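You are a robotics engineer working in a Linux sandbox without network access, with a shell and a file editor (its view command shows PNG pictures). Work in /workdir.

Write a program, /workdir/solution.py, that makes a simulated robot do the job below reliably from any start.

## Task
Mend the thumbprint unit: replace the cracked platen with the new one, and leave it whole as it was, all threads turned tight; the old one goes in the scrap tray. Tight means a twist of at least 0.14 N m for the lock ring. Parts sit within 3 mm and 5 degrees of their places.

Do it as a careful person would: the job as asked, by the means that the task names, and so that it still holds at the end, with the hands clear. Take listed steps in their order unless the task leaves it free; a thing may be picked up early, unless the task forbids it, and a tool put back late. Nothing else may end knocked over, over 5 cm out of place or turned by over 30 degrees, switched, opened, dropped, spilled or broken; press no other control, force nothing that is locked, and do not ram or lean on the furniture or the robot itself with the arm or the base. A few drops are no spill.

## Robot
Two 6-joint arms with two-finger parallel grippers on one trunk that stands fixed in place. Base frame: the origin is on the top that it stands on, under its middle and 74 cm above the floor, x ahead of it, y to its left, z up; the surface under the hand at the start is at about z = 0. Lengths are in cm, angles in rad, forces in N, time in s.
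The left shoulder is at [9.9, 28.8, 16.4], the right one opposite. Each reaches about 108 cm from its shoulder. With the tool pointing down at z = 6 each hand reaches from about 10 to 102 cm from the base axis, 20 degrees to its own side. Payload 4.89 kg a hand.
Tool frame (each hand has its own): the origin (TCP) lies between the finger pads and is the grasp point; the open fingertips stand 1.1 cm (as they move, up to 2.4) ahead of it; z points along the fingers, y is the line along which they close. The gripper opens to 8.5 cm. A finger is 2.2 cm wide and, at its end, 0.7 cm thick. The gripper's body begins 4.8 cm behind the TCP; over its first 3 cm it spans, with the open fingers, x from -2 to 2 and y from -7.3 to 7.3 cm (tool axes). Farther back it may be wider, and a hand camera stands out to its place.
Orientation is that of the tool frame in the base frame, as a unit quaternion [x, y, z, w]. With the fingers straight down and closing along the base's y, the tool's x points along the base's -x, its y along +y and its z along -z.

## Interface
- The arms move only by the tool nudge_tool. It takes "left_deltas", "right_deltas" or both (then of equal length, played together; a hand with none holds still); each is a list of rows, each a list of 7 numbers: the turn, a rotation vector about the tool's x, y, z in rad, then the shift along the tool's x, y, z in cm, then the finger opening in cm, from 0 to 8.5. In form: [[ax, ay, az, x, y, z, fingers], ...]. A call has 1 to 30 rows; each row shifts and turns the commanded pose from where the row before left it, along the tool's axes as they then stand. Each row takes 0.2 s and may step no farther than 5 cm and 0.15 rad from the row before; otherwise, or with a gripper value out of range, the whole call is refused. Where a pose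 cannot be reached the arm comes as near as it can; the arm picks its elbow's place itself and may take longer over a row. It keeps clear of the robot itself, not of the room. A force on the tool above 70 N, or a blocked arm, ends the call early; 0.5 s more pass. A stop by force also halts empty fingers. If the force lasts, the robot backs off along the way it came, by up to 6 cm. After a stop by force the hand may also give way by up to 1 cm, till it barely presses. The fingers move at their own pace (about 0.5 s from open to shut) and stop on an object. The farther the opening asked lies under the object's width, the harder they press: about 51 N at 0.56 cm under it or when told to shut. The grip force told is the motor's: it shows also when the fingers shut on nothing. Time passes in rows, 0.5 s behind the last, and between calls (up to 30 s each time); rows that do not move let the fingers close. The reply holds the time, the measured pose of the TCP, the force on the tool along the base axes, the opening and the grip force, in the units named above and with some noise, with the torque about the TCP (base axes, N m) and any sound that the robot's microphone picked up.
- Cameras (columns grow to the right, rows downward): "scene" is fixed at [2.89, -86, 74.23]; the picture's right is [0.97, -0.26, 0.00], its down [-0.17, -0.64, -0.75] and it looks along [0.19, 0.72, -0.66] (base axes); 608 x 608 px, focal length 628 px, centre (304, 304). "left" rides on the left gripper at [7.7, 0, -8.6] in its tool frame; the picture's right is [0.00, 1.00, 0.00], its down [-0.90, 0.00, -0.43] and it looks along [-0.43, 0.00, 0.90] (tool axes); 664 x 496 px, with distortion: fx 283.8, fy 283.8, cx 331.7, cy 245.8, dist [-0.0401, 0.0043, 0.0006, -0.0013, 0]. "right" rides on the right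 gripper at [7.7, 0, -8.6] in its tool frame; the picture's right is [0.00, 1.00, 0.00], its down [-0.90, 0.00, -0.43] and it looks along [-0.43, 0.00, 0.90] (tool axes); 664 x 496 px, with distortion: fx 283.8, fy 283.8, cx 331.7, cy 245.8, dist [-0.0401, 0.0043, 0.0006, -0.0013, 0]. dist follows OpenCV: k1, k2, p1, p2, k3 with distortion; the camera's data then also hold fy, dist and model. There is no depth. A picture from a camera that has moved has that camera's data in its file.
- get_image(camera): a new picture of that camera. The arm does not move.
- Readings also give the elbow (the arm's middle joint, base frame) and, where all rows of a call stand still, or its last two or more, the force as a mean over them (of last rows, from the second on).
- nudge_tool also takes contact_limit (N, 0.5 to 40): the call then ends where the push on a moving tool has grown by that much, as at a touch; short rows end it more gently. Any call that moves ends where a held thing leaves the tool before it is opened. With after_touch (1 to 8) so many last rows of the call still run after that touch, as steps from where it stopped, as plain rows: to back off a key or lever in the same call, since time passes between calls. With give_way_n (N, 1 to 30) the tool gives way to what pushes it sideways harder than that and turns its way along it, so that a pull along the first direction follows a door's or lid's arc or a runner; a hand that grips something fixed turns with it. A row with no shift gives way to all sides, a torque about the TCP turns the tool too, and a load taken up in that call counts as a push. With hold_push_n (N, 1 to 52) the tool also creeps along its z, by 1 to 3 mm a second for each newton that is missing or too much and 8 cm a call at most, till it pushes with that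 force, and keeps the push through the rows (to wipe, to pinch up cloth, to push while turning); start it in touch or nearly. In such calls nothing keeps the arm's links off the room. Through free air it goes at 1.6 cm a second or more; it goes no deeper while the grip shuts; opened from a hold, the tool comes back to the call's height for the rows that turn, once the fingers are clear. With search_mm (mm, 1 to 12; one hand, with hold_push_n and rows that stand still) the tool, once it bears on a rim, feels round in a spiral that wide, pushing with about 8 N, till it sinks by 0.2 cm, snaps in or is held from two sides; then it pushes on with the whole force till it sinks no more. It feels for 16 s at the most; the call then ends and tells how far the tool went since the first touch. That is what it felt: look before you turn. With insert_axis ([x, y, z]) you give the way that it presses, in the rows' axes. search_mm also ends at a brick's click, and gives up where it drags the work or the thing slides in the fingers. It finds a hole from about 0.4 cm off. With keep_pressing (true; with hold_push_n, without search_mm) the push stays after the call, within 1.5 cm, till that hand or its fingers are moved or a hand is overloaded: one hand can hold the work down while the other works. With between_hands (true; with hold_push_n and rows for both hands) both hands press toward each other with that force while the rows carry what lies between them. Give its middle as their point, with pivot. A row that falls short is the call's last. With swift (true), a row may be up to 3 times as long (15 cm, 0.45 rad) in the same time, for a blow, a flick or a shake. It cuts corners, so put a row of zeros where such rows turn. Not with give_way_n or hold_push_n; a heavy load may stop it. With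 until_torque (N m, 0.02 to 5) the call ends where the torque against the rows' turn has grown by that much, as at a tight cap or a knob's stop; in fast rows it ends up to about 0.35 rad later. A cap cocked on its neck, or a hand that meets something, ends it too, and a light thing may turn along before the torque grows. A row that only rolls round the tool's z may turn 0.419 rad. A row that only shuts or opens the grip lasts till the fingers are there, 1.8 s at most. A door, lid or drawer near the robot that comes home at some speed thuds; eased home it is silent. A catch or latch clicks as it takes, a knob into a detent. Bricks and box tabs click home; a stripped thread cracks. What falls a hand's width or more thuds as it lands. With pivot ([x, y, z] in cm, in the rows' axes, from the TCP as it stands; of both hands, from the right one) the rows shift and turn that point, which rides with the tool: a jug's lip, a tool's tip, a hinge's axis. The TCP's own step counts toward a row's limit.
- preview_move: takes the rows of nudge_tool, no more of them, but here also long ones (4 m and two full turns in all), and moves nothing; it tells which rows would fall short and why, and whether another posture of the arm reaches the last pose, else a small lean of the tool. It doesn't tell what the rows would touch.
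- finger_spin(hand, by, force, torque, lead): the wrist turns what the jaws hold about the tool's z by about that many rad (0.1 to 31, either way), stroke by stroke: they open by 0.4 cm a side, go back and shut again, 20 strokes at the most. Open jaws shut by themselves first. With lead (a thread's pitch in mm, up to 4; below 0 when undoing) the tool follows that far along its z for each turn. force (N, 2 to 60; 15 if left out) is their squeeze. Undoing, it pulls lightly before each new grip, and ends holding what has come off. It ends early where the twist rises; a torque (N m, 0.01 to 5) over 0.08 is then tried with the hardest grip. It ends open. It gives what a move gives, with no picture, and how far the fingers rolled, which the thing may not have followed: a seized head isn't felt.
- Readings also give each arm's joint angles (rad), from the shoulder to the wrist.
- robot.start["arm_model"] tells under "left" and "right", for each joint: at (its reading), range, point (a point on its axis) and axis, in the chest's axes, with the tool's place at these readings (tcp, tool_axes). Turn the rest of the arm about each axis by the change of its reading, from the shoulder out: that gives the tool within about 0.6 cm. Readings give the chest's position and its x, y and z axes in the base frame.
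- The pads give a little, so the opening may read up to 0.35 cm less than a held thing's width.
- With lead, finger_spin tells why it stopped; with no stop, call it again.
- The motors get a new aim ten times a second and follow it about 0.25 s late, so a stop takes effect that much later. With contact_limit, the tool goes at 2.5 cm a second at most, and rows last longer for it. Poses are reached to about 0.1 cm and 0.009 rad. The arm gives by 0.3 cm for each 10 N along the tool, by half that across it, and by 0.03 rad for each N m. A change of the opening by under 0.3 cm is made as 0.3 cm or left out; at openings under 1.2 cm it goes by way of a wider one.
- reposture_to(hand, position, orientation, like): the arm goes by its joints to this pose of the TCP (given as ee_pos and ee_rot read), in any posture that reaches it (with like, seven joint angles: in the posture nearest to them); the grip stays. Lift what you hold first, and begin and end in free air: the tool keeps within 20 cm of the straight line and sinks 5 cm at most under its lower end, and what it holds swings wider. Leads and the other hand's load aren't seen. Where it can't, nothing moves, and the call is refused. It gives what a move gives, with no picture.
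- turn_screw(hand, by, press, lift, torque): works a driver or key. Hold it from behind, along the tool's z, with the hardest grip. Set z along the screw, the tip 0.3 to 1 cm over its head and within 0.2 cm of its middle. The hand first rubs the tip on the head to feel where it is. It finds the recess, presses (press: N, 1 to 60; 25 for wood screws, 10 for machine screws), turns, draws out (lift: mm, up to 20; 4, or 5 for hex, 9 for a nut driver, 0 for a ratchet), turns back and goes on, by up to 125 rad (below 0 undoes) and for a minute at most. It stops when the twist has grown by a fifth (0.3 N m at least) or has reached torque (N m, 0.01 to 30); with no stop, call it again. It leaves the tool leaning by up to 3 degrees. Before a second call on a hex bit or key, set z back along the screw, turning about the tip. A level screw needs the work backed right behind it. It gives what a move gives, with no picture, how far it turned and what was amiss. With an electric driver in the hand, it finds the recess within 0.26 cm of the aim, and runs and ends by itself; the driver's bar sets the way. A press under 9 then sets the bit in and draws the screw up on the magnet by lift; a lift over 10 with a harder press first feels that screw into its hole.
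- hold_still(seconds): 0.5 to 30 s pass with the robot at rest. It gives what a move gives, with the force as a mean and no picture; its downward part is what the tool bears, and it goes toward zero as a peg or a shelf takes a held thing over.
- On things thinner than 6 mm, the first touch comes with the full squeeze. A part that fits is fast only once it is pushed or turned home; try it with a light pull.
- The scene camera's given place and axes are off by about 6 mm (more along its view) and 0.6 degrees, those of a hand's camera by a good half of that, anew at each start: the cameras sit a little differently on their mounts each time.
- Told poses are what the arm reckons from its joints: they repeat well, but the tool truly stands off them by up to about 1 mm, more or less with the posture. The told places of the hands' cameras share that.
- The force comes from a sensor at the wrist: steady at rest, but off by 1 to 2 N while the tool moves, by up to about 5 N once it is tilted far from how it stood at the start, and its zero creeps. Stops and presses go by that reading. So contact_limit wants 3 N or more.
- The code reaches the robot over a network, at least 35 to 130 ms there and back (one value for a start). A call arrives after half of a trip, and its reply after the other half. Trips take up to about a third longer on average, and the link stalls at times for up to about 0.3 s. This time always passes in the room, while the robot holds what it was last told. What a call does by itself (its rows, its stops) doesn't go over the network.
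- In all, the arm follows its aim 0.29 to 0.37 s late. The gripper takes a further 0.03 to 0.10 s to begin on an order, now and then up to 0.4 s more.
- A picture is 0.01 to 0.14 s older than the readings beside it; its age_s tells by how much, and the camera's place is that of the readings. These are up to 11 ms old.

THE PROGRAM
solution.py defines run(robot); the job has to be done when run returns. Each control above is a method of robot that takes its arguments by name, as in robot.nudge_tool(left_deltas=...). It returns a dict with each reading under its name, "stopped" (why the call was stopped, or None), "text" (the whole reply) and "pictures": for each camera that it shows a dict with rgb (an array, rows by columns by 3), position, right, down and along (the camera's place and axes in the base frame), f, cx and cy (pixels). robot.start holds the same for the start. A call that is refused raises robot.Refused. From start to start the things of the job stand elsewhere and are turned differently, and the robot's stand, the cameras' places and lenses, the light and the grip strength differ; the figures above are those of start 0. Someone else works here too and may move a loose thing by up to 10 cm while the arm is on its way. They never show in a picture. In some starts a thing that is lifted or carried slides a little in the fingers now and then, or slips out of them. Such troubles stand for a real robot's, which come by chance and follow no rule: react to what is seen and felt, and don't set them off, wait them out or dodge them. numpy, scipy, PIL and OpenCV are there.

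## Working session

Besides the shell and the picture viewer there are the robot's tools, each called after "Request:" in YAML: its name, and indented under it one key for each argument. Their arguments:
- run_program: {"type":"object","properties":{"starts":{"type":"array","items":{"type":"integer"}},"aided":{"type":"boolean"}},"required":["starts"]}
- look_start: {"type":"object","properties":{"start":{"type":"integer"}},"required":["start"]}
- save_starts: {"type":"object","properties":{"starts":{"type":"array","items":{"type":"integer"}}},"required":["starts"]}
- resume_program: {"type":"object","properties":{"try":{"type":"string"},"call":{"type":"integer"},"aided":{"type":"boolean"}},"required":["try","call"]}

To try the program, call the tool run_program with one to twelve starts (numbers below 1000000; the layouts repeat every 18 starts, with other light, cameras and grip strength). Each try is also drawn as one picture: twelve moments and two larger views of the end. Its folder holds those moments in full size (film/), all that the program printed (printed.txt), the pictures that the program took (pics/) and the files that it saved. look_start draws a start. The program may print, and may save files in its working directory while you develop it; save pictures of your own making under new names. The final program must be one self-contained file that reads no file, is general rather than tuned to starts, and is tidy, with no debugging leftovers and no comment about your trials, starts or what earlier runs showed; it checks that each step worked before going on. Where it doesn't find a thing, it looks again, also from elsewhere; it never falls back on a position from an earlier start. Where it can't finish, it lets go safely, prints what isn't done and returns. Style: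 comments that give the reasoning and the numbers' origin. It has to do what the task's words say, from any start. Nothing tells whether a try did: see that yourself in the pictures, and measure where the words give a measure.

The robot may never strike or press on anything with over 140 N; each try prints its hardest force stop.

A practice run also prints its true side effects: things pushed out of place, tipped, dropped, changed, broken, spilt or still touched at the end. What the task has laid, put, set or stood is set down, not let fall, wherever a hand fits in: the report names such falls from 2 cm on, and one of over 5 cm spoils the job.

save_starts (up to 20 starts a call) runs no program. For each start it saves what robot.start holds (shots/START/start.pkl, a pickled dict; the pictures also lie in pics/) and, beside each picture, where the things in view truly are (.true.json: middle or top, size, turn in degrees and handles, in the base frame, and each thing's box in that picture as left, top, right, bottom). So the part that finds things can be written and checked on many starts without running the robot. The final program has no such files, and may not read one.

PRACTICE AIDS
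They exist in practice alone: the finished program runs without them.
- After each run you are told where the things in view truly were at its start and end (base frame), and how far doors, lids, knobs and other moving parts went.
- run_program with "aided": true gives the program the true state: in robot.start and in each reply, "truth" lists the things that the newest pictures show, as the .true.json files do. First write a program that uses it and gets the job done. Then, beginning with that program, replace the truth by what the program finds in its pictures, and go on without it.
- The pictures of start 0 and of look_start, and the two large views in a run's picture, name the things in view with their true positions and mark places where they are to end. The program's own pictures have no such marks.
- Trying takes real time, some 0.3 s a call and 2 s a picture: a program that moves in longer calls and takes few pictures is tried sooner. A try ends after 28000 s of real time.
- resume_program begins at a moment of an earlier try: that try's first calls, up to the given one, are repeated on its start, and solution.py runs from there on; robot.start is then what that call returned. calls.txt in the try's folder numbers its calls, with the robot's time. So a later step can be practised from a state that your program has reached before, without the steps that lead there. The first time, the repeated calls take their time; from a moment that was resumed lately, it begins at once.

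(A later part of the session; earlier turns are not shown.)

Request:
run_program:
  starts: [124,125,126,127,128,129,130,131,132,133,134,135]
  aided: true

```text
start 124: the program ran to its end; ended at 2703 s after 2178 calls; force stops 0; side effects: none; picture: runs/034_start124/film.png
truly, at the start (base frame, cm): thumbprint unit middle [31.8, -10.6, 3.2], turned -6.0 degrees; platen middle [12.9, -10.9, 1.6], turned 151.0 degrees; lock ring middle [31.8, -10.6, 7.0], turned -6.0 degrees; finger guide middle [31.8, -10.6, 6.9], turned -6.0 degrees; cracked platen middle [31.8, -10.6, 7.1], turned -6.0 degrees; scrap tray top [27.0, 19.0, 0.4], turned -90.0 degrees; leaflet middle [56.3, -41.5, 13.3], turned -92.0 degrees; scrap tray middle [27.0, 19.0, 1.4], turned -90.0 degrees
truly, at the end (base frame, cm): thumbprint unit middle [31.8, -10.7, 3.2], turned -6.0 degrees; platen middle [31.3, -10.4, 7.2], turned 40.0 degrees; platen seal middle [46.3, -12.0, 0.4], turned -3.0 degrees; lock ring middle [45.9, -2.0, 1.4], turned -49.0 degrees; finger guide middle [18.1, -0.9, 1.9], turned -6.0 degrees; cracked platen middle [27.2, 18.9, 1.8], turned 68.0 degrees; scrap tray top [27.0, 19.0, 0.4], turned -90.0 degrees; leaflet middle [56.3, -41.5, 13.3], turned -92.0 degrees; scrap tray middle [27.0, 19.0, 1.4], turned -90.0 degrees
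drop new platen [ 13. -11.  14.]
Trouble: the new platen slipped out of the fingers
Trouble: the new platen sits +7 mm off its place
drop lock ring [46. -2. 13.]
Trouble: the lock ring slipped out of the fingers
Trouble: the lock ring does not go in
Trouble: the lock ring does not go in
Trouble: the lock ring does not go in
Trouble: the lock ring does not go in
Trouble: the lock ring does not go in
Trouble: the lock ring does not go in
Trouble: the lock ring does not go in
Not done: put in the lock ring; put in the finger guide
time 2703.4 calls 2178 pics 187

start 125: the program ran to its end; ended at 5088 s after 4258 calls; force stops 0; side effects: none; picture: runs/034_start125/film.png
truly, at the start (base frame, cm): thumbprint unit middle [19.3, 3.5, 3.2], turned -115.0 degrees; platen middle [35.9, -18.2, 1.6], turned 66.0 degrees; lock ring middle [19.3, 3.5, 7.0], turned -115.0 degrees; finger guide middle [19.3, 3.5, 6.9], turned -115.0 degrees; cracked platen middle [19.3, 3.5, 7.1], turned -115.0 degrees; scrap tray top [32.0, 24.0, 0.4], turned -90.0 degrees; leaflet middle [55.3, -37.3, 13.3], turned -96.0 degrees; scrap tray middle [32.0, 24.0, 1.4], turned -90.0 degrees
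truly, at the end (base frame, cm): thumbprint unit middle [19.2, 3.5, 3.2], turned -115.0 degrees; platen middle [19.2, 3.5, 7.1], turned 63.0 degrees; platen seal middle [36.0, 3.6, 1.0], turned -15.0 degrees; lock ring middle [33.0, -6.0, 1.4], turned -72.0 degrees; finger guide middle [16.0, -13.0, 1.9], turned -114.0 degrees; cracked platen middle [36.1, 3.6, 1.6], turned -16.0 degrees; scrap tray top [32.0, 24.0, 0.4], turned -90.0 degrees; leaflet middle [55.3, -37.3, 13.3], turned -96.0 degrees; scrap tray middle [32.0, 24.0, 1.4], turned -90.0 degrees
drop finger guide [19.  3. 14.]
Trouble: the finger guide slipped out of the fingers
drop seal with the cracked platen [24.  3. 16.]
Trouble: the seal with the cracked platen slipped out of the fingers
Trouble: the helper missed the cracked platen
Trouble: the cracked platen is nowhere to be seen
Trouble: the cracked platen is nowhere to be seen
Trouble: the cracked platen is nowhere to be seen
Trouble: the cracked platen is nowhere to be seen
Trouble: the cracked platen is nowhere to be seen
Trouble: the cracked platen is nowhere to be seen
Trouble: the cracked platen is nowhere to be seen
Trouble: the cracked platen is nowhere to be seen
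Trouble: the seal is not where it was
Trouble: the seal is nowhere to be seen
Trouble: the seal is nowhere to be seen
Trouble: the seal is nowhere to be seen
Trouble: the seal is nowhere to be seen
Trouble: the seal is nowhere to be seen
Trouble: the seal is nowhere to be seen
Trouble: the seal is nowhere to be seen
Not done: lay the cracked platen in the tray; put in the seal; put in the lock ring; put in the finger guide
time 5088.1 calls 4258 pics 732

start 126: the program ran to its end; ended at 1007 s after 764 calls; force stops 0; side effects: none; picture: runs/034_start126/film.png
truly, at the start (base frame, cm): thumbprint unit middle [15.6, 0.4, 3.2], turned -126.0 degrees; platen middle [24.9, -15.1, 1.6], turned -26.0 degrees; finger guide middle [15.6, 0.4, 6.9], turned -126.0 degrees; cracked platen middle [15.6, 0.4, 7.1], turned -126.0 degrees; scrap tray top [22.0, 29.0, 0.4], turned -90.0 degrees; leaflet middle [50.8, -33.1, 13.3], turned -89.0 degrees; scrap tray middle [22.0, 29.0, 1.4], turned -90.0 degrees
truly, at the end (base frame, cm): thumbprint unit middle [15.6, 0.4, 3.2], turned -126.0 degrees; platen middle [15.6, 0.4, 7.1], turned -34.0 degrees; platen seal middle [15.6, 0.4, 7.7], turned 144.0 degrees; lock ring middle [15.6, 0.4, 7.0], turned -54.0 degrees; finger guide middle [15.6, 0.4, 6.9], turned -126.0 degrees; cracked platen middle [22.5, 29.2, 1.8], turned 46.0 degrees; scrap tray top [22.0, 29.0, 0.4], turned -90.0 degrees; leaflet middle [50.8, -33.1, 13.3], turned -89.0 degrees; scrap tray middle [22.0, 29.0, 1.4], turned -90.0 degrees
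drop finger guide [16.  0. 14.]
Trouble: the finger guide slipped out of the fingers
The unit is mended.
time 1007.2 calls 764 pics 72

start 127: the program ran to its end; ended at 1018 s after 822 calls; force stops 0; side effects: none; picture: runs/034_start127/film.png
truly, at the start (base frame, cm): thumbprint unit middle [24.0, -4.5, 3.2], turned -31.0 degrees; platen middle [35.2, -17.4, 1.6], turned -25.0 degrees; lock ring middle [24.0, -4.5, 7.0], turned -31.0 degrees; finger guide middle [24.0, -4.5, 6.9], turned -31.0 degrees; cracked platen middle [24.0, -4.5, 7.1], turned -31.0 degrees; scrap tray top [27.0, 19.0, 0.4], turned -90.0 degrees; leaflet middle [49.1, -36.3, 13.3], turned -89.0 degrees; scrap tray middle [27.0, 19.0, 1.4], turned -90.0 degrees
truly, at the end (base frame, cm): thumbprint unit middle [23.9, -4.5, 3.2], turned -31.0 degrees; platen middle [23.9, -4.5, 7.1], turned -37.0 degrees; lock ring middle [23.9, -4.5, 7.0], turned -3.0 degrees; finger guide middle [23.9, -4.5, 6.9], turned -31.0 degrees; cracked platen middle [26.9, 18.4, 1.8], turned -114.0 degrees; scrap tray top [27.0, 19.0, 0.4], turned -90.0 degrees; leaflet middle [49.1, -36.3, 13.3], turned -89.0 degrees; scrap tray middle [27.0, 19.0, 1.4], turned -90.0 degrees
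drop finger guide [ 26. -21.  14.]
Trouble: the finger guide slipped out of the fingers
drop lock ring [24. -5. 13.]
Trouble: the lock ring slipped out of the fingers
The unit is mended.
time 1018.3 calls 822 pics 85

start 128: the program ran to its end; ended at 1337 s after 1180 calls; force stops 0; side effects: none; picture: runs/034_start128/film.png
truly, at the start (base frame, cm): thumbprint unit middle [22.3, -5.1, 3.2], turned -98.0 degrees; platen middle [35.9, -18.4, 1.6], turned -102.0 degrees; finger guide middle [22.3, -5.1, 6.9], turned -98.0 degrees; cracked platen middle [22.3, -5.1, 7.1], turned -98.0 degrees; scrap tray top [17.0, 19.0, 0.4], turned -90.0 degrees; leaflet middle [42.6, -44.8, 13.3], turned -99.0 degrees
truly, at the end (base frame, cm): thumbprint unit middle [22.2, -5.1, 3.2], turned -98.0 degrees; platen middle [22.2, -5.1, 7.1], turned -89.0 degrees; lock ring middle [22.2, -5.1, 7.0], turned -153.0 degrees; finger guide middle [22.2, -5.1, 6.9], turned -98.0 degrees; cracked platen middle [17.1, 19.0, 1.8], turned 57.0 degrees; scrap tray top [17.0, 19.0, 0.4], turned -90.0 degrees; leaflet middle [42.6, -44.8, 13.3], turned -99.0 degrees
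drop lock ring [ 13. -11.  13.]
Trouble: the lock ring slipped out of the fingers
drop seal with the cracked platen [23. -4. 15.]
Trouble: the seal with the cracked platen slipped out of the fingers
Trouble: the right hand cannot get to where it is needed
Trouble: the right hand cannot get to where it is needed
The unit is mended.
time 1337.3 calls 1180 pics 119

start 129: the program ran to its end; ended at 928 s after 713 calls; force stops 0; side effects: none; picture: runs/034_start129/film.png
truly, at the start (base frame, cm): thumbprint unit middle [25.0, -8.9, 3.2], turned -135.0 degrees; platen middle [26.5, -26.2, 1.6], turned -70.0 degrees; lock ring middle [25.0, -8.9, 7.0], turned -135.0 degrees; finger guide middle [25.0, -8.9, 6.9], turned -135.0 degrees; cracked platen middle [25.0, -8.9, 7.1], turned -135.0 degrees; scrap tray top [27.0, 19.0, 0.4], turned -90.0 degrees; leaflet middle [50.3, -31.5, 13.3], turned -78.0 degrees
truly, at the end (base frame, cm): thumbprint unit middle [24.9, -9.0, 3.2], turned -135.0 degrees; platen middle [24.9, -9.0, 7.1], turned -59.0 degrees; platen seal middle [24.8, -9.0, 7.7], turned 131.0 degrees; lock ring middle [24.9, -9.0, 7.0], turned -55.0 degrees; finger guide middle [24.9, -9.0, 6.9], turned -135.0 degrees; cracked platen middle [27.1, 19.6, 1.8], turned -112.0 degrees; scrap tray top [27.0, 19.0, 0.4], turned -90.0 degrees; leaflet middle [50.3, -31.5, 13.3], turned -78.0 degrees; scrap tray middle [27.0, 19.0, 1.4], turned -90.0 degrees
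The unit is mended.
time 928.4 calls 713 pics 63

start 130: the program ran to its end; ended at 909 s after 746 calls; force stops 0; side effects: none; picture: runs/034_start130/film.png
truly, at the start (base frame, cm): thumbprint unit middle [24.0, 1.8, 3.2], turned -72.0 degrees; platen middle [11.7, -16.5, 1.6], turned -145.0 degrees; lock ring middle [24.0, 1.8, 7.0], turned -72.0 degrees; finger guide middle [24.0, 1.8, 6.9], turned -72.0 degrees; cracked platen middle [24.0, 1.8, 7.1], turned -72.0 degrees; scrap tray top [27.0, 24.0, 0.4], turned -90.0 degrees; leaflet middle [53.1, -32.1, 13.3], turned -94.0 degrees
truly, at the end (base frame, cm): thumbprint unit middle [24.0, 1.7, 3.2], turned -73.0 degrees; platen middle [23.9, 1.8, 7.1], turned -146.0 degrees; platen seal middle [23.9, 1.7, 7.7], turned 177.0 degrees; lock ring middle [24.0, 1.7, 7.0], turned -2.0 degrees; finger guide middle [24.0, 1.7, 6.9], turned -73.0 degrees; cracked platen middle [27.5, 24.0, 1.8], turned -101.0 degrees; scrap tray top [27.0, 24.0, 0.4], turned -90.0 degrees; leaflet middle [53.1, -32.1, 13.3], turned -94.0 degrees; scrap tray middle [27.0, 24.0, 1.4], turned -90.0 degrees
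drop seal [ 33. -11.  13.]
Trouble: the seal slipped out of the fingers
The unit is mended.
time 909.3 calls 746 pics 72

start 131: the program ran to its end; ended at 1170 s after 957 calls; force stops 0; side effects: none; picture: runs/034_start131/film.png
truly, at the start (base frame, cm): thumbprint unit middle [21.6, 2.3, 3.2], turned -150.0 degrees; platen middle [21.1, -15.6, 1.6], turned 133.0 degrees; lock ring middle [21.6, 2.3, 7.0], turned -150.0 degrees; finger guide middle [21.6, 2.3, 6.9], turned -150.0 degrees; cracked platen middle [21.6, 2.3, 7.1], turned -150.0 degrees; scrap tray top [32.0, 24.0, 0.4], turned -90.0 degrees; leaflet middle [56.0, -33.8, 13.3], turned -102.0 degrees; scrap tray middle [32.0, 24.0, 1.4], turned -90.0 degrees
truly, at the end (base frame, cm): thumbprint unit middle [21.6, 2.3, 3.2], turned -150.0 degrees; platen middle [21.5, 2.4, 7.1], turned 145.0 degrees; lock ring middle [21.6, 2.3, 7.0], turned -57.0 degrees; finger guide middle [21.6, 2.3, 6.9], turned -149.0 degrees; cracked platen middle [31.9, 24.2, 1.8], turned -100.0 degrees; scrap tray top [32.0, 24.0, 0.4], turned -90.0 degrees; leaflet middle [56.0, -33.8, 13.3], turned -102.0 degrees; scrap tray middle [32.0, 24.0, 1.4], turned -90.0 degrees
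drop lock ring [29. -9. 13.]
Trouble: the lock ring slipped out of the fingers
drop lock ring [ 32. -13.   9.]
Trouble: the lock ring slipped out of the fingers
The unit is mended.
time 1170.0 calls 957 pics 98

start 132: the program ran to its end; ended at 672 s after 532 calls; force stops 0; side effects: tr scrap was pushed out of place; tr seal is still touched; tr scrap is still touched; picture: runs/034_start132/film.png
truly, at the start (base frame, cm): thumbprint unit middle [28.9, -5.0, 3.2], turned -95.0 degrees; platen middle [13.8, -11.8, 1.6], turned 175.0 degrees; lock ring middle [28.9, -5.0, 7.0], turned -95.0 degrees; finger guide middle [28.9, -5.0, 6.9], turned -95.0 degrees; cracked platen middle [28.9, -5.0, 7.1], turned -95.0 degrees; scrap tray top [22.0, 14.0, 0.4], turned -90.0 degrees; leaflet middle [44.9, -45.7, 13.3], turned -101.0 degrees
truly, at the end (base frame, cm): thumbprint unit middle [28.8, -5.0, 3.2], turned -95.0 degrees; platen middle [13.8, -11.8, 1.6], turned 175.0 degrees; platen seal middle [33.7, -45.7, 34.1], turned -40.0 degrees; lock ring middle [29.0, -22.0, 1.4], turned -76.0 degrees; finger guide middle [44.1, -11.9, 1.9], turned -95.0 degrees; cracked platen middle [33.1, -45.7, 33.8], turned -37.0 degrees; scrap tray top [35.3, -53.9, 33.3], turned 90.0 degrees; scrap tray middle [35.0, -53.9, 34.3], turned 90.0 degrees; leaflet middle [45.6, -47.4, 13.3], turned -104.0 degrees
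drop lock ring [45. -0.  8.]
Trouble: the lock ring slipped out of the fingers
drop seal with the cracked platen [29. -3. 15.]
Trouble: the seal with the cracked platen slipped out of the fingers
Trouble: the fingers met something on their way to the seal with the cracked platen
Trouble: the fingers met something on their way to the seal with the cracked platen
Trouble: the fingers missed the seal with the cracked platen
Trouble: the seal with the cracked platen did not come down on a free spot
Trouble: the seal with the cracked platen did not come down on a free spot
Trouble: the seal with the cracked platen did not come down on a free spot
Trouble: the seal with the cracked platen did not come down on a free spot
Not done: take the cracked platen out; lay the cracked platen in the tray; set the seal aside; put in the new platen; put in the seal; put in the lock ring; put in the finger guide
time 672.3 calls 532 pics 89

start 133: the program ran to its end; ended at 931 s after 748 calls; force stops 0; side effects: none; picture: runs/034_start133/film.png
truly, at the start (base frame, cm): thumbprint unit middle [9.9, -14.6, 3.2], turned -48.0 degrees; platen middle [28.2, -4.9, 1.6], turned -170.0 degrees; finger guide middle [9.9, -14.6, 6.9], turned -48.0 degrees; cracked platen middle [9.9, -14.6, 7.1], turned -48.0 degrees; scrap tray top [22.0, 14.0, 0.4], turned -90.0 degrees; leaflet middle [39.2, -36.5, 13.3], turned -106.0 degrees; scrap tray middle [22.0, 14.0, 1.4], turned -90.0 degrees
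truly, at the end (base frame, cm): thumbprint unit middle [9.8, -14.8, 3.2], turned -48.0 degrees; platen middle [9.8, -14.7, 7.1], turned -150.0 degrees; platen seal middle [9.8, -14.7, 7.7], turned -157.0 degrees; lock ring middle [9.8, -14.8, 7.0], turned 7.0 degrees; finger guide middle [9.8, -14.8, 6.9], turned -48.0 degrees; cracked platen middle [22.5, 13.8, 1.8], turned -125.0 degrees; scrap tray top [22.0, 14.0, 0.4], turned -90.0 degrees; leaflet middle [39.2, -36.5, 13.3], turned -106.0 degrees
The unit is mended.
time 930.8 calls 748 pics 62

start 134: the program ran to its end; ended at 971 s after 773 calls; force stops 0; side effects: none; picture: runs/034_start134/film.png
truly, at the start (base frame, cm): thumbprint unit middle [17.4, -5.8, 3.2], turned -73.0 degrees; platen middle [32.5, -3.1, 1.6], turned -110.0 degrees; finger guide middle [17.4, -5.8, 6.9], turned -73.0 degrees; cracked platen middle [17.4, -5.8, 7.1], turned -73.0 degrees; scrap tray top [27.0, 19.0, 0.4], turned -90.0 degrees; leaflet middle [41.8, -35.8, 13.3], turned -85.0 degrees; scrap tray middle [27.0, 19.0, 1.4], turned -90.0 degrees
truly, at the end (base frame, cm): thumbprint unit middle [17.3, -6.0, 3.2], turned -73.0 degrees; platen middle [17.3, -6.0, 7.1], turned -115.0 degrees; platen seal middle [17.4, -6.0, 7.7], turned 176.0 degrees; lock ring middle [17.3, -6.0, 7.0], turned -21.0 degrees; finger guide middle [17.3, -6.0, 6.9], turned -72.0 degrees; cracked platen middle [27.5, 18.9, 1.8], turned -112.0 degrees; scrap tray top [27.0, 19.0, 0.4], turned -90.0 degrees; leaflet middle [41.8, -35.8, 13.3], turned -85.0 degrees; scrap tray middle [27.0, 19.0, 1.4], turned -90.0 degrees
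Trouble: the finger guide slipped out of the fingers
The unit is mended.
time 970.9 calls 773 pics 75

start 135: the program ran to its end; ended at 1185 s after 975 calls; force stops 0; side effects: none; picture: runs/034_start135/film.png
truly, at the start (base frame, cm): thumbprint unit middle [20.0, 2.5, 3.2], turned -152.0 degrees; platen middle [20.4, -27.5, 1.6], turned 141.0 degrees; finger guide middle [20.0, 2.5, 6.9], turned -152.0 degrees; cracked platen middle [20.0, 2.5, 7.1], turned -152.0 degrees; leaflet middle [50.2, -36.8, 13.3], turned -92.0 degrees
truly, at the end (base frame, cm): thumbprint unit middle [20.0, 2.4, 3.2], turned -152.0 degrees; platen seal middle [20.0, 2.3, 7.7], turned 84.0 degrees; finger guide middle [20.0, 2.4, 6.9], turned -152.0 degrees; cracked platen middle [20.9, 24.8, 1.8], turned 52.0 degrees; scrap tray top [22.0, 24.0, 0.4], turned -90.0 degrees; leaflet middle [50.2, -36.8, 13.3], turned -92.0 degrees; scrap tray middle [22.0, 24.0, 1.4], turned -90.0 degrees
drop new platen [ 27. -15.  13.]
Trouble: the new platen slipped out of the fingers
Trouble: the seal is not where it was
drop new platen [ 25. -12.  13.]
Trouble: the new platen slipped out of the fingers
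The unit is mended.
time 1184.5 calls 975 pics 100
```

```bash
cd /workdir && grep -v 'SHORT\|chose' runs/034_start124/log.txt | awk '/STEP put in the new/{f=1} f' | head -110 | cut -c1-210
```

```text
 297.6 c209 STEP put in the new platen
 303.7 c214   v033 r [ 13.05 -11.06   7.23] 0.01 unit31.7,-10.6,0.0/y-6 plat12.9,-10.9,0.0 seal42.0,-24.1,0.0 ring46.0,-2.1,0.0 guid18.1,-0.9,0.0/y-6 old27.2,18.9,0.2/t90 tray27.0,19.0,0.0
 303.7 c214 see new platen [ 12.93 -10.93] 4.59 1.66 [0.75, 0.76]
 313.8 c221 closed new platen 2.81 [ 0.5  0.  -0.1]
 313.8 c222   v034 r [ 12.93 -10.93   3.43] 0.09 unit31.7,-10.6,0.0/y-6 plat13.0,-10.9,0.1 seal42.0,-24.1,0.0 ring46.0,-2.1,0.0 guid18.1,-0.9,0.0/y-6 old27.2,18.9,0.2/t90 tray27.0,19.0,0.0
 313.8 c222 held new platen [-0.03 -0.02  0.  ] 0.01
 315.5 c223 pull 0.01 [-0.1  0.  -1.2]
 315.5 c223 pull 0.01 [-0.1  0.  -1.2]
 317.3 c224 INJECT drop new platen [ 12.87 -10.94  13.67] 11978
 317.3 c225    SOUND heard thud [0.5, -0.4, -0.4] [0.0, -1.3, 0.1]
 320.5 c226 TROUBLE the new platen slipped out of the fingers
 330.2 c234   v035 r [ 31.65 -10.71  21.95] 0.55 unit31.7,-10.6,0.0/y-6 plat12.8,-13.6,0.0 seal42.0,-24.1,0.0 ring46.0,-2.1,0.0 guid18.1,-0.9,0.0/y-6 old27.2,18.9,0.2/t90 tray27.0,19.0,0.0
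 330.2 c234 find unit [ 31.69 -10.68] 174.16 0.85
 336.1 c239   v036 r [ 12.92 -10.93  20.05] -1.38 unit31.7,-10.6,0.0/y-6 plat12.8,-13.6,0.0 seal42.0,-24.1,0.0 ring46.0,-2.1,0.0 guid18.1,-0.9,0.0/y-6 old27.2,18.9,0.2/t90 tray27.0,19.0,0.0
 340.7 c244   v037 r [ 12.92 -10.91  20.03] 0.12 unit31.7,-10.6,0.0/y-6 plat12.8,-13.6,0.0 seal42.0,-24.1,0.0 ring46.0,-2.1,0.0 guid18.1,-0.9,0.0/y-6 old27.2,18.9,0.2/t90 tray27.0,19.0,0.0
 345.5 c249   v038 r [ 12.92 -10.89  20.02] 1.72 unit31.7,-10.6,0.0/y-6 plat12.8,-13.6,0.0 seal42.0,-24.1,0.0 ring46.0,-2.1,0.0 guid18.1,-0.9,0.0/y-6 old27.2,18.9,0.2/t90 tray27.0,19.0,0.0
 350.1 c254   v039 r [ 12.93 -11.02  20.08] 3.22 unit31.7,-10.6,0.0/y-6 plat12.8,-13.6,0.0 seal42.0,-24.1,0.0 ring46.0,-2.1,0.0 guid18.1,-0.9,0.0/y-6 old27.2,18.9,0.2/t90 tray27.0,19.0,0.0
 360.3 c260   v040 r [12.21 -9.66 12.91] -1.43 unit31.7,-10.6,0.0/y-6 plat12.8,-13.6,0.0 seal42.0,-24.1,0.0 ring46.0,-2.1,0.0 guid18.1,-0.9,0.0/y-6 old27.2,18.9,0.2/t90 tray27.0,19.0,0.0
 364.9 c265   v041 r [  8.65 -13.92  13.01] 0.07 unit31.7,-10.6,0.0/y-6 plat12.8,-13.6,0.0 seal42.0,-24.1,0.0 ring46.0,-2.1,0.0 guid18.1,-0.9,0.0/y-6 old27.2,18.9,0.2/t90 tray27.0,19.0,0.0
 369.8 c270   v042 r [ 13.13 -17.64  13.02] 1.66 unit31.7,-10.6,0.0/y-6 plat12.8,-13.6,0.0 seal42.0,-24.1,0.0 ring46.0,-2.1,0.0 guid18.1,-0.9,0.0/y-6 old27.2,18.9,0.2/t90 tray27.0,19.0,0.0
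 374.4 c275   v043 r [ 16.74 -13.54  13.04] 3.17 unit31.7,-10.6,0.0/y-6 plat12.8,-13.6,0.0 seal42.0,-24.1,0.0 ring46.0,-2.1,0.0 guid18.1,-0.9,0.0/y-6 old27.2,18.9,0.2/t90 tray27.0,19.0,0.0
 374.4 c275 measured new platen [ 12.77 -13.6    2.65] [ 12.78 -13.59   0.05] 0.34 1.71
 380.6 c280   v044 r [ 12.67 -13.51   7.24] 3.36 unit31.7,-10.6,0.0/y-6 plat12.8,-13.6,0.0 seal42.0,-24.1,0.0 ring46.0,-2.1,0.0 guid18.1,-0.9,0.0/y-6 old27.2,18.9,0.2/t90 tray27.0,19.0,0.0
 380.6 c280 see new platen [ 12.79 -13.56] 3.26 1.8 [0.89]
 387.4 c284 closed new platen 2.81 [0.5 0.2 0.5]
 387.4 c285   v045 r [ 12.79 -13.57   3.47] 3.34 unit31.7,-10.6,0.0/y-6 plat12.8,-13.6,0.0 seal42.0,-24.1,0.0 ring46.0,-2.1,0.0 guid18.1,-0.9,0.0/y-6 old27.2,18.9,0.2/t90 tray27.0,19.0,0.0
 387.4 c285 held new platen [-0.01 -0.03  0.  ] -0.21
 389.1 c286 pull 0.01 [ 0.4  0.1 -0.7]
 389.1 c286 pull 0.01 [ 0.4  0.1 -0.7]
 396.8 c291   v046 r [ 31.8  -10.73  13.52] 3.19 unit31.7,-10.6,0.0/y-6 plat31.8,-10.7,10.0 seal42.0,-24.1,0.0 ring46.0,-2.1,0.0 guid18.1,-0.9,0.0/y-6 old27.2,18.9,0.2/t90 tray27.0,19.0,0.0
 396.8 c291 held new platen [-0.52  0.01  1.01] -0.21
 396.8 c291 see unit [ 31.7  -10.64] 174.03 1.94 [0.98]
 396.8 c291 line [ 0.46  0.1  -2.39]
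 402.3 c296   v047 r [ 32.54 -10.59  11.04] 3.18 unit31.7,-10.6,0.0/y-6 plat32.4,-10.6,7.4/t4 seal42.0,-24.1,0.0 ring46.0,-2.1,0.0 guid18.1,-0.9,0.0/y-6 old27.2,18.9,0.2/t90 tray27.0,19.0,0.0
 402.3 c296 held new platen [ 0.01 -0.02 -0.  ] -3.86
 402.3 c296 see unit [ 31.71 -10.64] 174.01 1.98 [1.0]
 402.3 c296 line [-0.02 -0.04  0.05]
 429.9 c319 pressed [-0.01  0.    0.1 ] [-1.2  -0.1   6.6  -0.08 -0.03  0.  ]
 429.9 c319 lowered new platen [0. 0. 0.] [ 31.71 -10.6    5.45]
 433.8 c323   v048 r [ 32.5  -10.58  13.03] 3.18 unit31.7,-10.6,0.0/y-6 plat31.4,-10.7,5.1/t39 seal42.0,-24.1,0.0 ring46.0,-2.1,0.0 guid18.1,-0.9,0.0/y-6 old27.2,18.9,0.2/t90 tray27.0,19.0,0.0
 433.8 c323 see unit [ 31.69 -10.63] 173.91 1.96 [1.0]
 447.3 c334 pressed [-0.01  0.03  1.07] [ 0.2  -1.4   4.7   0.03  0.16  0.  ]
 447.3 c334 felt new platen 0.67
 451.2 c337 TROUBLE the new platen sits +7 mm off its place
 458.9 c343   v049 r [ 31.66 -10.67  21.91] 0.55 unit31.7,-10.6,0.0/y-6 plat31.0,-10.9,5.0/t52 seal42.0,-24.1,0.0 ring46.0,-2.1,0.0 guid18.1,-0.9,0.0/y-6 old27.2,18.9,0.2/t90 tray27.0,19.0,0.0
 458.9 c343 find unit [ 31.72 -10.68] 174.17 0.87
 465.3 c348   v050 r [ 31.75 -10.57  20.01] -1.75 unit31.7,-10.6,0.0/y-6 plat31.0,-10.9,5.0/t52 seal42.0,-24.1,0.0 ring46.0,-2.1,0.0 guid18.1,-0.9,0.0/y-6 old27.2,18.9,0.2/t90 tray27.0,19.0,0.0
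 469.9 c353   v051 r [ 31.73 -10.56  20.  ] -0.25 unit31.7,-10.6,0.0/y-6 plat31.0,-10.9,5.0/t52 seal42.0,-24.1,0.0 ring46.0,-2.1,0.0 guid18.1,-0.9,0.0/y-6 old27.2,18.9,0.2/t90 tray27.0,19.0,0.0
 474.8 c358   v052 r [ 31.73 -10.55  20.  ] 1.35 unit31.7,-10.6,0.0/y-6 plat31.0,-10.9,5.0/t52 seal42.0,-24.1,0.0 ring46.0,-2.1,0.0 guid18.1,-0.9,0.0/y-6 old27.2,18.9,0.2/t90 tray27.0,19.0,0.0
 479.4 c363   v053 r [ 31.74 -10.55  20.01] 2.85 unit31.7,-10.6,0.0/y-6 plat31.0,-10.9,5.0/t52 seal42.0,-24.1,0.0 ring46.0,-2.1,0.0 guid18.1,-0.9,0.0/y-6 old27.2,18.9,0.2/t90 tray27.0,19.0,0.0
 489.3 c369   v054 r [31.03 -7.14 17.05] -1.74 unit31.7,-10.6,0.0/y-6 plat31.0,-10.9,5.0/t52 seal42.0,-24.1,0.0 ring46.0,-2.1,0.0 guid18.1,-0.9,0.0/y-6 old27.2,18.9,0.2/t90 tray27.0,19.0,0.0
 494.3 c374   v055 r [ 26.47 -10.08  17.16] -0.24 unit31.7,-10.6,0.0/y-6 plat31.0,-10.9,5.0/t52 seal42.0,-24.1,0.0 ring46.0,-2.1,0.0 guid18.1,-0.9,0.0/y-6 old27.2,18.9,0.2/t90 tray27.0,19.0,0.0
 499.1 c379   v056 r [ 29.51 -14.91  17.13] 1.36 unit31.7,-10.6,0.0/y-6 plat31.0,-10.9,5.0/t52 seal42.0,-24.1,0.0 ring46.0,-2.1,0.0 guid18.1,-0.9,0.0/y-6 old27.2,18.9,0.2/t90 tray27.0,19.0,0.0
 503.7 c384   v057 r [ 34.16 -12.18  17.21] 2.85 unit31.7,-10.6,0.0/y-6 plat31.0,-10.9,5.0/t52 seal42.0,-24.1,0.0 ring46.0,-2.1,0.0 guid18.1,-0.9,0.0/y-6 old27.2,18.9,0.2/t90 tray27.0,19.0,0.0
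 503.7 c384 measured new platen [ 30.34 -11.07   8.22] [ 32.18 -10.61   6.57] 51.36 1.84
 510.4 c388   v058 r [ 29.61 -11.28  13.27] 3.38 unit31.7,-10.6,0.0/y-6 plat31.0,-10.9,5.0/t52 seal42.0,-24.1,0.0 ring46.0,-2.1,0.0 guid18.1,-0.9,0.0/y-6 old27.2,18.9,0.2/t90 tray27.0,19.0,0.0
 510.4 c388 see new platen [ 32.16 -10.57] -15.31 1.84 [0.94]
 517.5 c392 closed new platen 2.75 [0.6 0.2 0.4]
 517.5 c393   v059 r [ 29.57 -11.23   8.73] 3.39 unit31.7,-10.6,0.0/y-6 plat31.0,-10.9,5.0/t51 seal42.0,-24.1,0.0 ring46.0,-2.1,0.0 guid18.1,-0.9,0.0/y-6 old27.2,18.9,0.2/t90 tray27.0,19.0,0.0
 517.5 c393 held new platen [ 0.05 -0.02 -0.  ] -0.27
 519.3 c394 pull 0.01 [ 0.7  0.4 -1.3]
 519.3 c394 pull 0.01 [ 0.7  0.4 -1.3]
 525.0 c399   v060 r [ 31.67 -10.78  13.67] 3.16 unit31.7,-10.6,0.0/y-6 plat31.7,-10.8,10.1 seal42.0,-24.1,0.0 ring46.0,-2.1,0.0 guid18.1,-0.9,0.0/y-6 old27.2,18.9,0.2/t90 tray27.0,19.0,0.0
 525.0 c399 held new platen [-0.48  0.    1.  ] -0.27
 525.0 c399 see unit [ 31.71 -10.65] 174.03 1.93 [0.98]
 525.0 c399 line [ 0.49  0.11 -2.54]
 528.1 c402   v061 r [ 32.46 -10.65  11.1 ] 3.16 unit31.7,-10.6,0.0/y-6 plat32.4,-10.7,7.5/t3 seal42.0,-24.1,0.0 ring46.0,-2.1,0.0 guid18.1,-0.9,0.0/y-6 old27.2,18.9,0.2/t90 tray27.0,19.0,0.0
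 528.1 c402 held new platen [0.02 0.01 0.  ] -3.63
 528.1 c402 see unit [ 31.69 -10.65] 173.94 1.97 [1.0]
 528.1 c402 line [-0.08  0.01  0.  ]
 554.5 c424 pressed [0.08 0.05 0.15] [-1.   -0.3   6.5  -0.14  0.05 -0.03]
 554.5 c424 lowered new platen [0. 0. 0.] [ 31.76 -10.63   5.5 ]
 558.4 c428   v062 r [ 32.42 -10.65  13.01] 3.15 unit31.7,-10.6,0.0/y-6 plat31.0,-10.9,5.0/t51 seal42.0,-24.1,0.0 ring46.0,-2.1,0.0 guid18.1,-0.9,0.0/y-6 old27.2,18.9,0.2/t90 tray27.0,19.0,0.0
 558.4 c428 see unit [ 31.68 -10.64] 173.94 1.98 [1.0]
 581.1 c447 pressed [-0.01 -0.01  0.26] [-1.1  -0.4   5.2  -0.04 -0.03  0.01]
 581.1 c447 felt new platen -0.14
 585.1 c450 STEP put in the seal
 589.2 c455   v063 r [ 42.01 -24.03   4.87] 2.75 unit31.7,-10.6,0.0/y-6 plat31.1,-10.8,4.9/t76 seal42.0,-24.1,0.0 ring46.0,-2.1,0.0 guid18.1,-0.9,0.0/y-6 old27.2,18.9,0.2/t90 tray27.0,19.0,0.0
 589.2 c455 see seal [ 41.98 -24.04] 89.65 1.56 [0.98]
 598.5 c462 closed seal 3.36 [ 0.6  0.3 -0.4]
 598.5 c463   v064 r [ 42.02 -23.96   2.6 ] 2.74 unit31.7,-10.6,0.0/y-6 plat31.1,-10.8,4.9/t76 seal42.0,-24.0,0.0 ring46.0,-2.1,0.0 guid18.1,-0.9,0.0/y-6 old27.2,18.9,0.2/t90 tray27.0,19.0,0.0
 598.5 c463 held seal [ 0.   -0.02  0.  ] -0.11
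 600.2 c464 pull 0.01 [ 0.3  0.1 -0.6]
 600.2 c464 pull 0.01 [ 0.3  0.1 -0.6]
 607.7 c469   v065 r [ 31.67 -10.67  12.8 ] 2.64 unit31.7,-10.6,0.0/y-6 plat31.1,-10.8,4.9/t76 seal31.7,-10.7,10.2 ring46.0,-2.1,0.0 guid18.1,-0.9,0.0/y-6 old27.2,18.9,0.2/t90 tray27.0,19.0,0.0
 607.7 c469 held seal [ 0. -0.  0.] -0.11
 607.7 c469 see unit [ 31.73 -10.67] 174.16 1.89 [0.96]
 607.7 c469 line [ 0.05 -0.01 -1.1 ]
 613.0 c474   v066 r [ 31.63 -10.77  11.66] 2.64 unit31.7,-10.6,0.0/y-6 plat31.1,-10.8,4.9/t76 seal31.7,-10.8,9.1 ring46.0,-2.1,0.0 guid18.1,-0.9,0.0/y-6 old27.2,18.9,0.2/t90 tray27.0,19.0,0.0
 613.0 c474 held seal [-0. -0.  0.] -0.11
 613.0 c474 see unit [ 31.71 -10.68] 174.07 1.9 [0.96]
 613.0 c474 line [0.08 0.07 0.04]
 633.4 c491 pressed [ 0.12 -0.05  1.11] [ 4.9  -0.3  25.4   0.05 -0.16 -0.04]
 633.4 c491 lowered seal [0. 0. 0.] [ 31.82 -10.75   8.26]
 649.1 c504 pressed [ 0.15 -0.04  0.93] [ 6.7  -3.7  24.5  -0.1  -0.13 -0.03]
 649.1 c504 lowered seal [0.07 0.   0.  ] [ 31.96 -10.75   8.08]
 654.9 c509   v067 r [ 31.74 -10.8   12.98] 2.63 unit31.7,-10.6,0.0/y-6 plat31.1,-10.8,5.0/t76 seal46.3,-12.0,0.0/t180 ring46.0,-2.1,0.0 guid18.1,-0.9,0.0/y-6 old27.2,18.9,0.2/t90 tray27.0,19.0,0.0
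 654.9 c509 see unit [ 31.73 -10.69] 174.09 1.9 [0.97]
 673.9 c525 pressed [-0.04  0.04  0.71] [-0.3  -0.7   3.7  -0.01  0.09  0.01]
 673.9 c525 felt seal 0.31
 684.7 c533 pressed [-0.02 -0.02 -0.02] [-0.8  -1.8  16.8  -0.03 -0.05 -0.02]
 684.7 c533 home seal -0.62
 684.7 c534    STOP stopped in row 3 (right hand): the held thing left the tool; the commanded pose is now the measured one
 689.1 c536 STEP put in the lock ring
 693.0 c541   v068 r [46.05 -2.09  6.85] 2.54 unit31.7,-10.6,0.0/y-6 plat31.1,-10.4,5.3/t76 seal46.3,-12.0,0.0/t180 ring46.0,-2.1,0.0 guid18.1,-0.9,0.0/y-6 old27.2,18.9,0.2/t90 tray27.0,19.0,0.0
 693.0 c541 see lock ring [45.97 -2.09] 102.8 1.81 [0.96]
 699.0 c544 closed lock ring 4.41 [-0.3  0.   0.2]
 699.0 c545   v069 r [45.93 -2.08  3.17] 2.58 unit31.7,-10.6,0.0/y-6 plat31.1,-10.4,5.3/t76 seal46.3,-12.0,0.0/t180 ring45.9,-2.1,0.0 guid18.1,-0.9,0.0/y-6 old27.2,18.9,0.2/t90 tray27.0,19.0,0.0
 699.0 c545 held lock ring [-0.04 -0.02  0.  ] -0.22
 702.7 c547 pull 0.01 [ 0.2 -0.4 -2.2]
```

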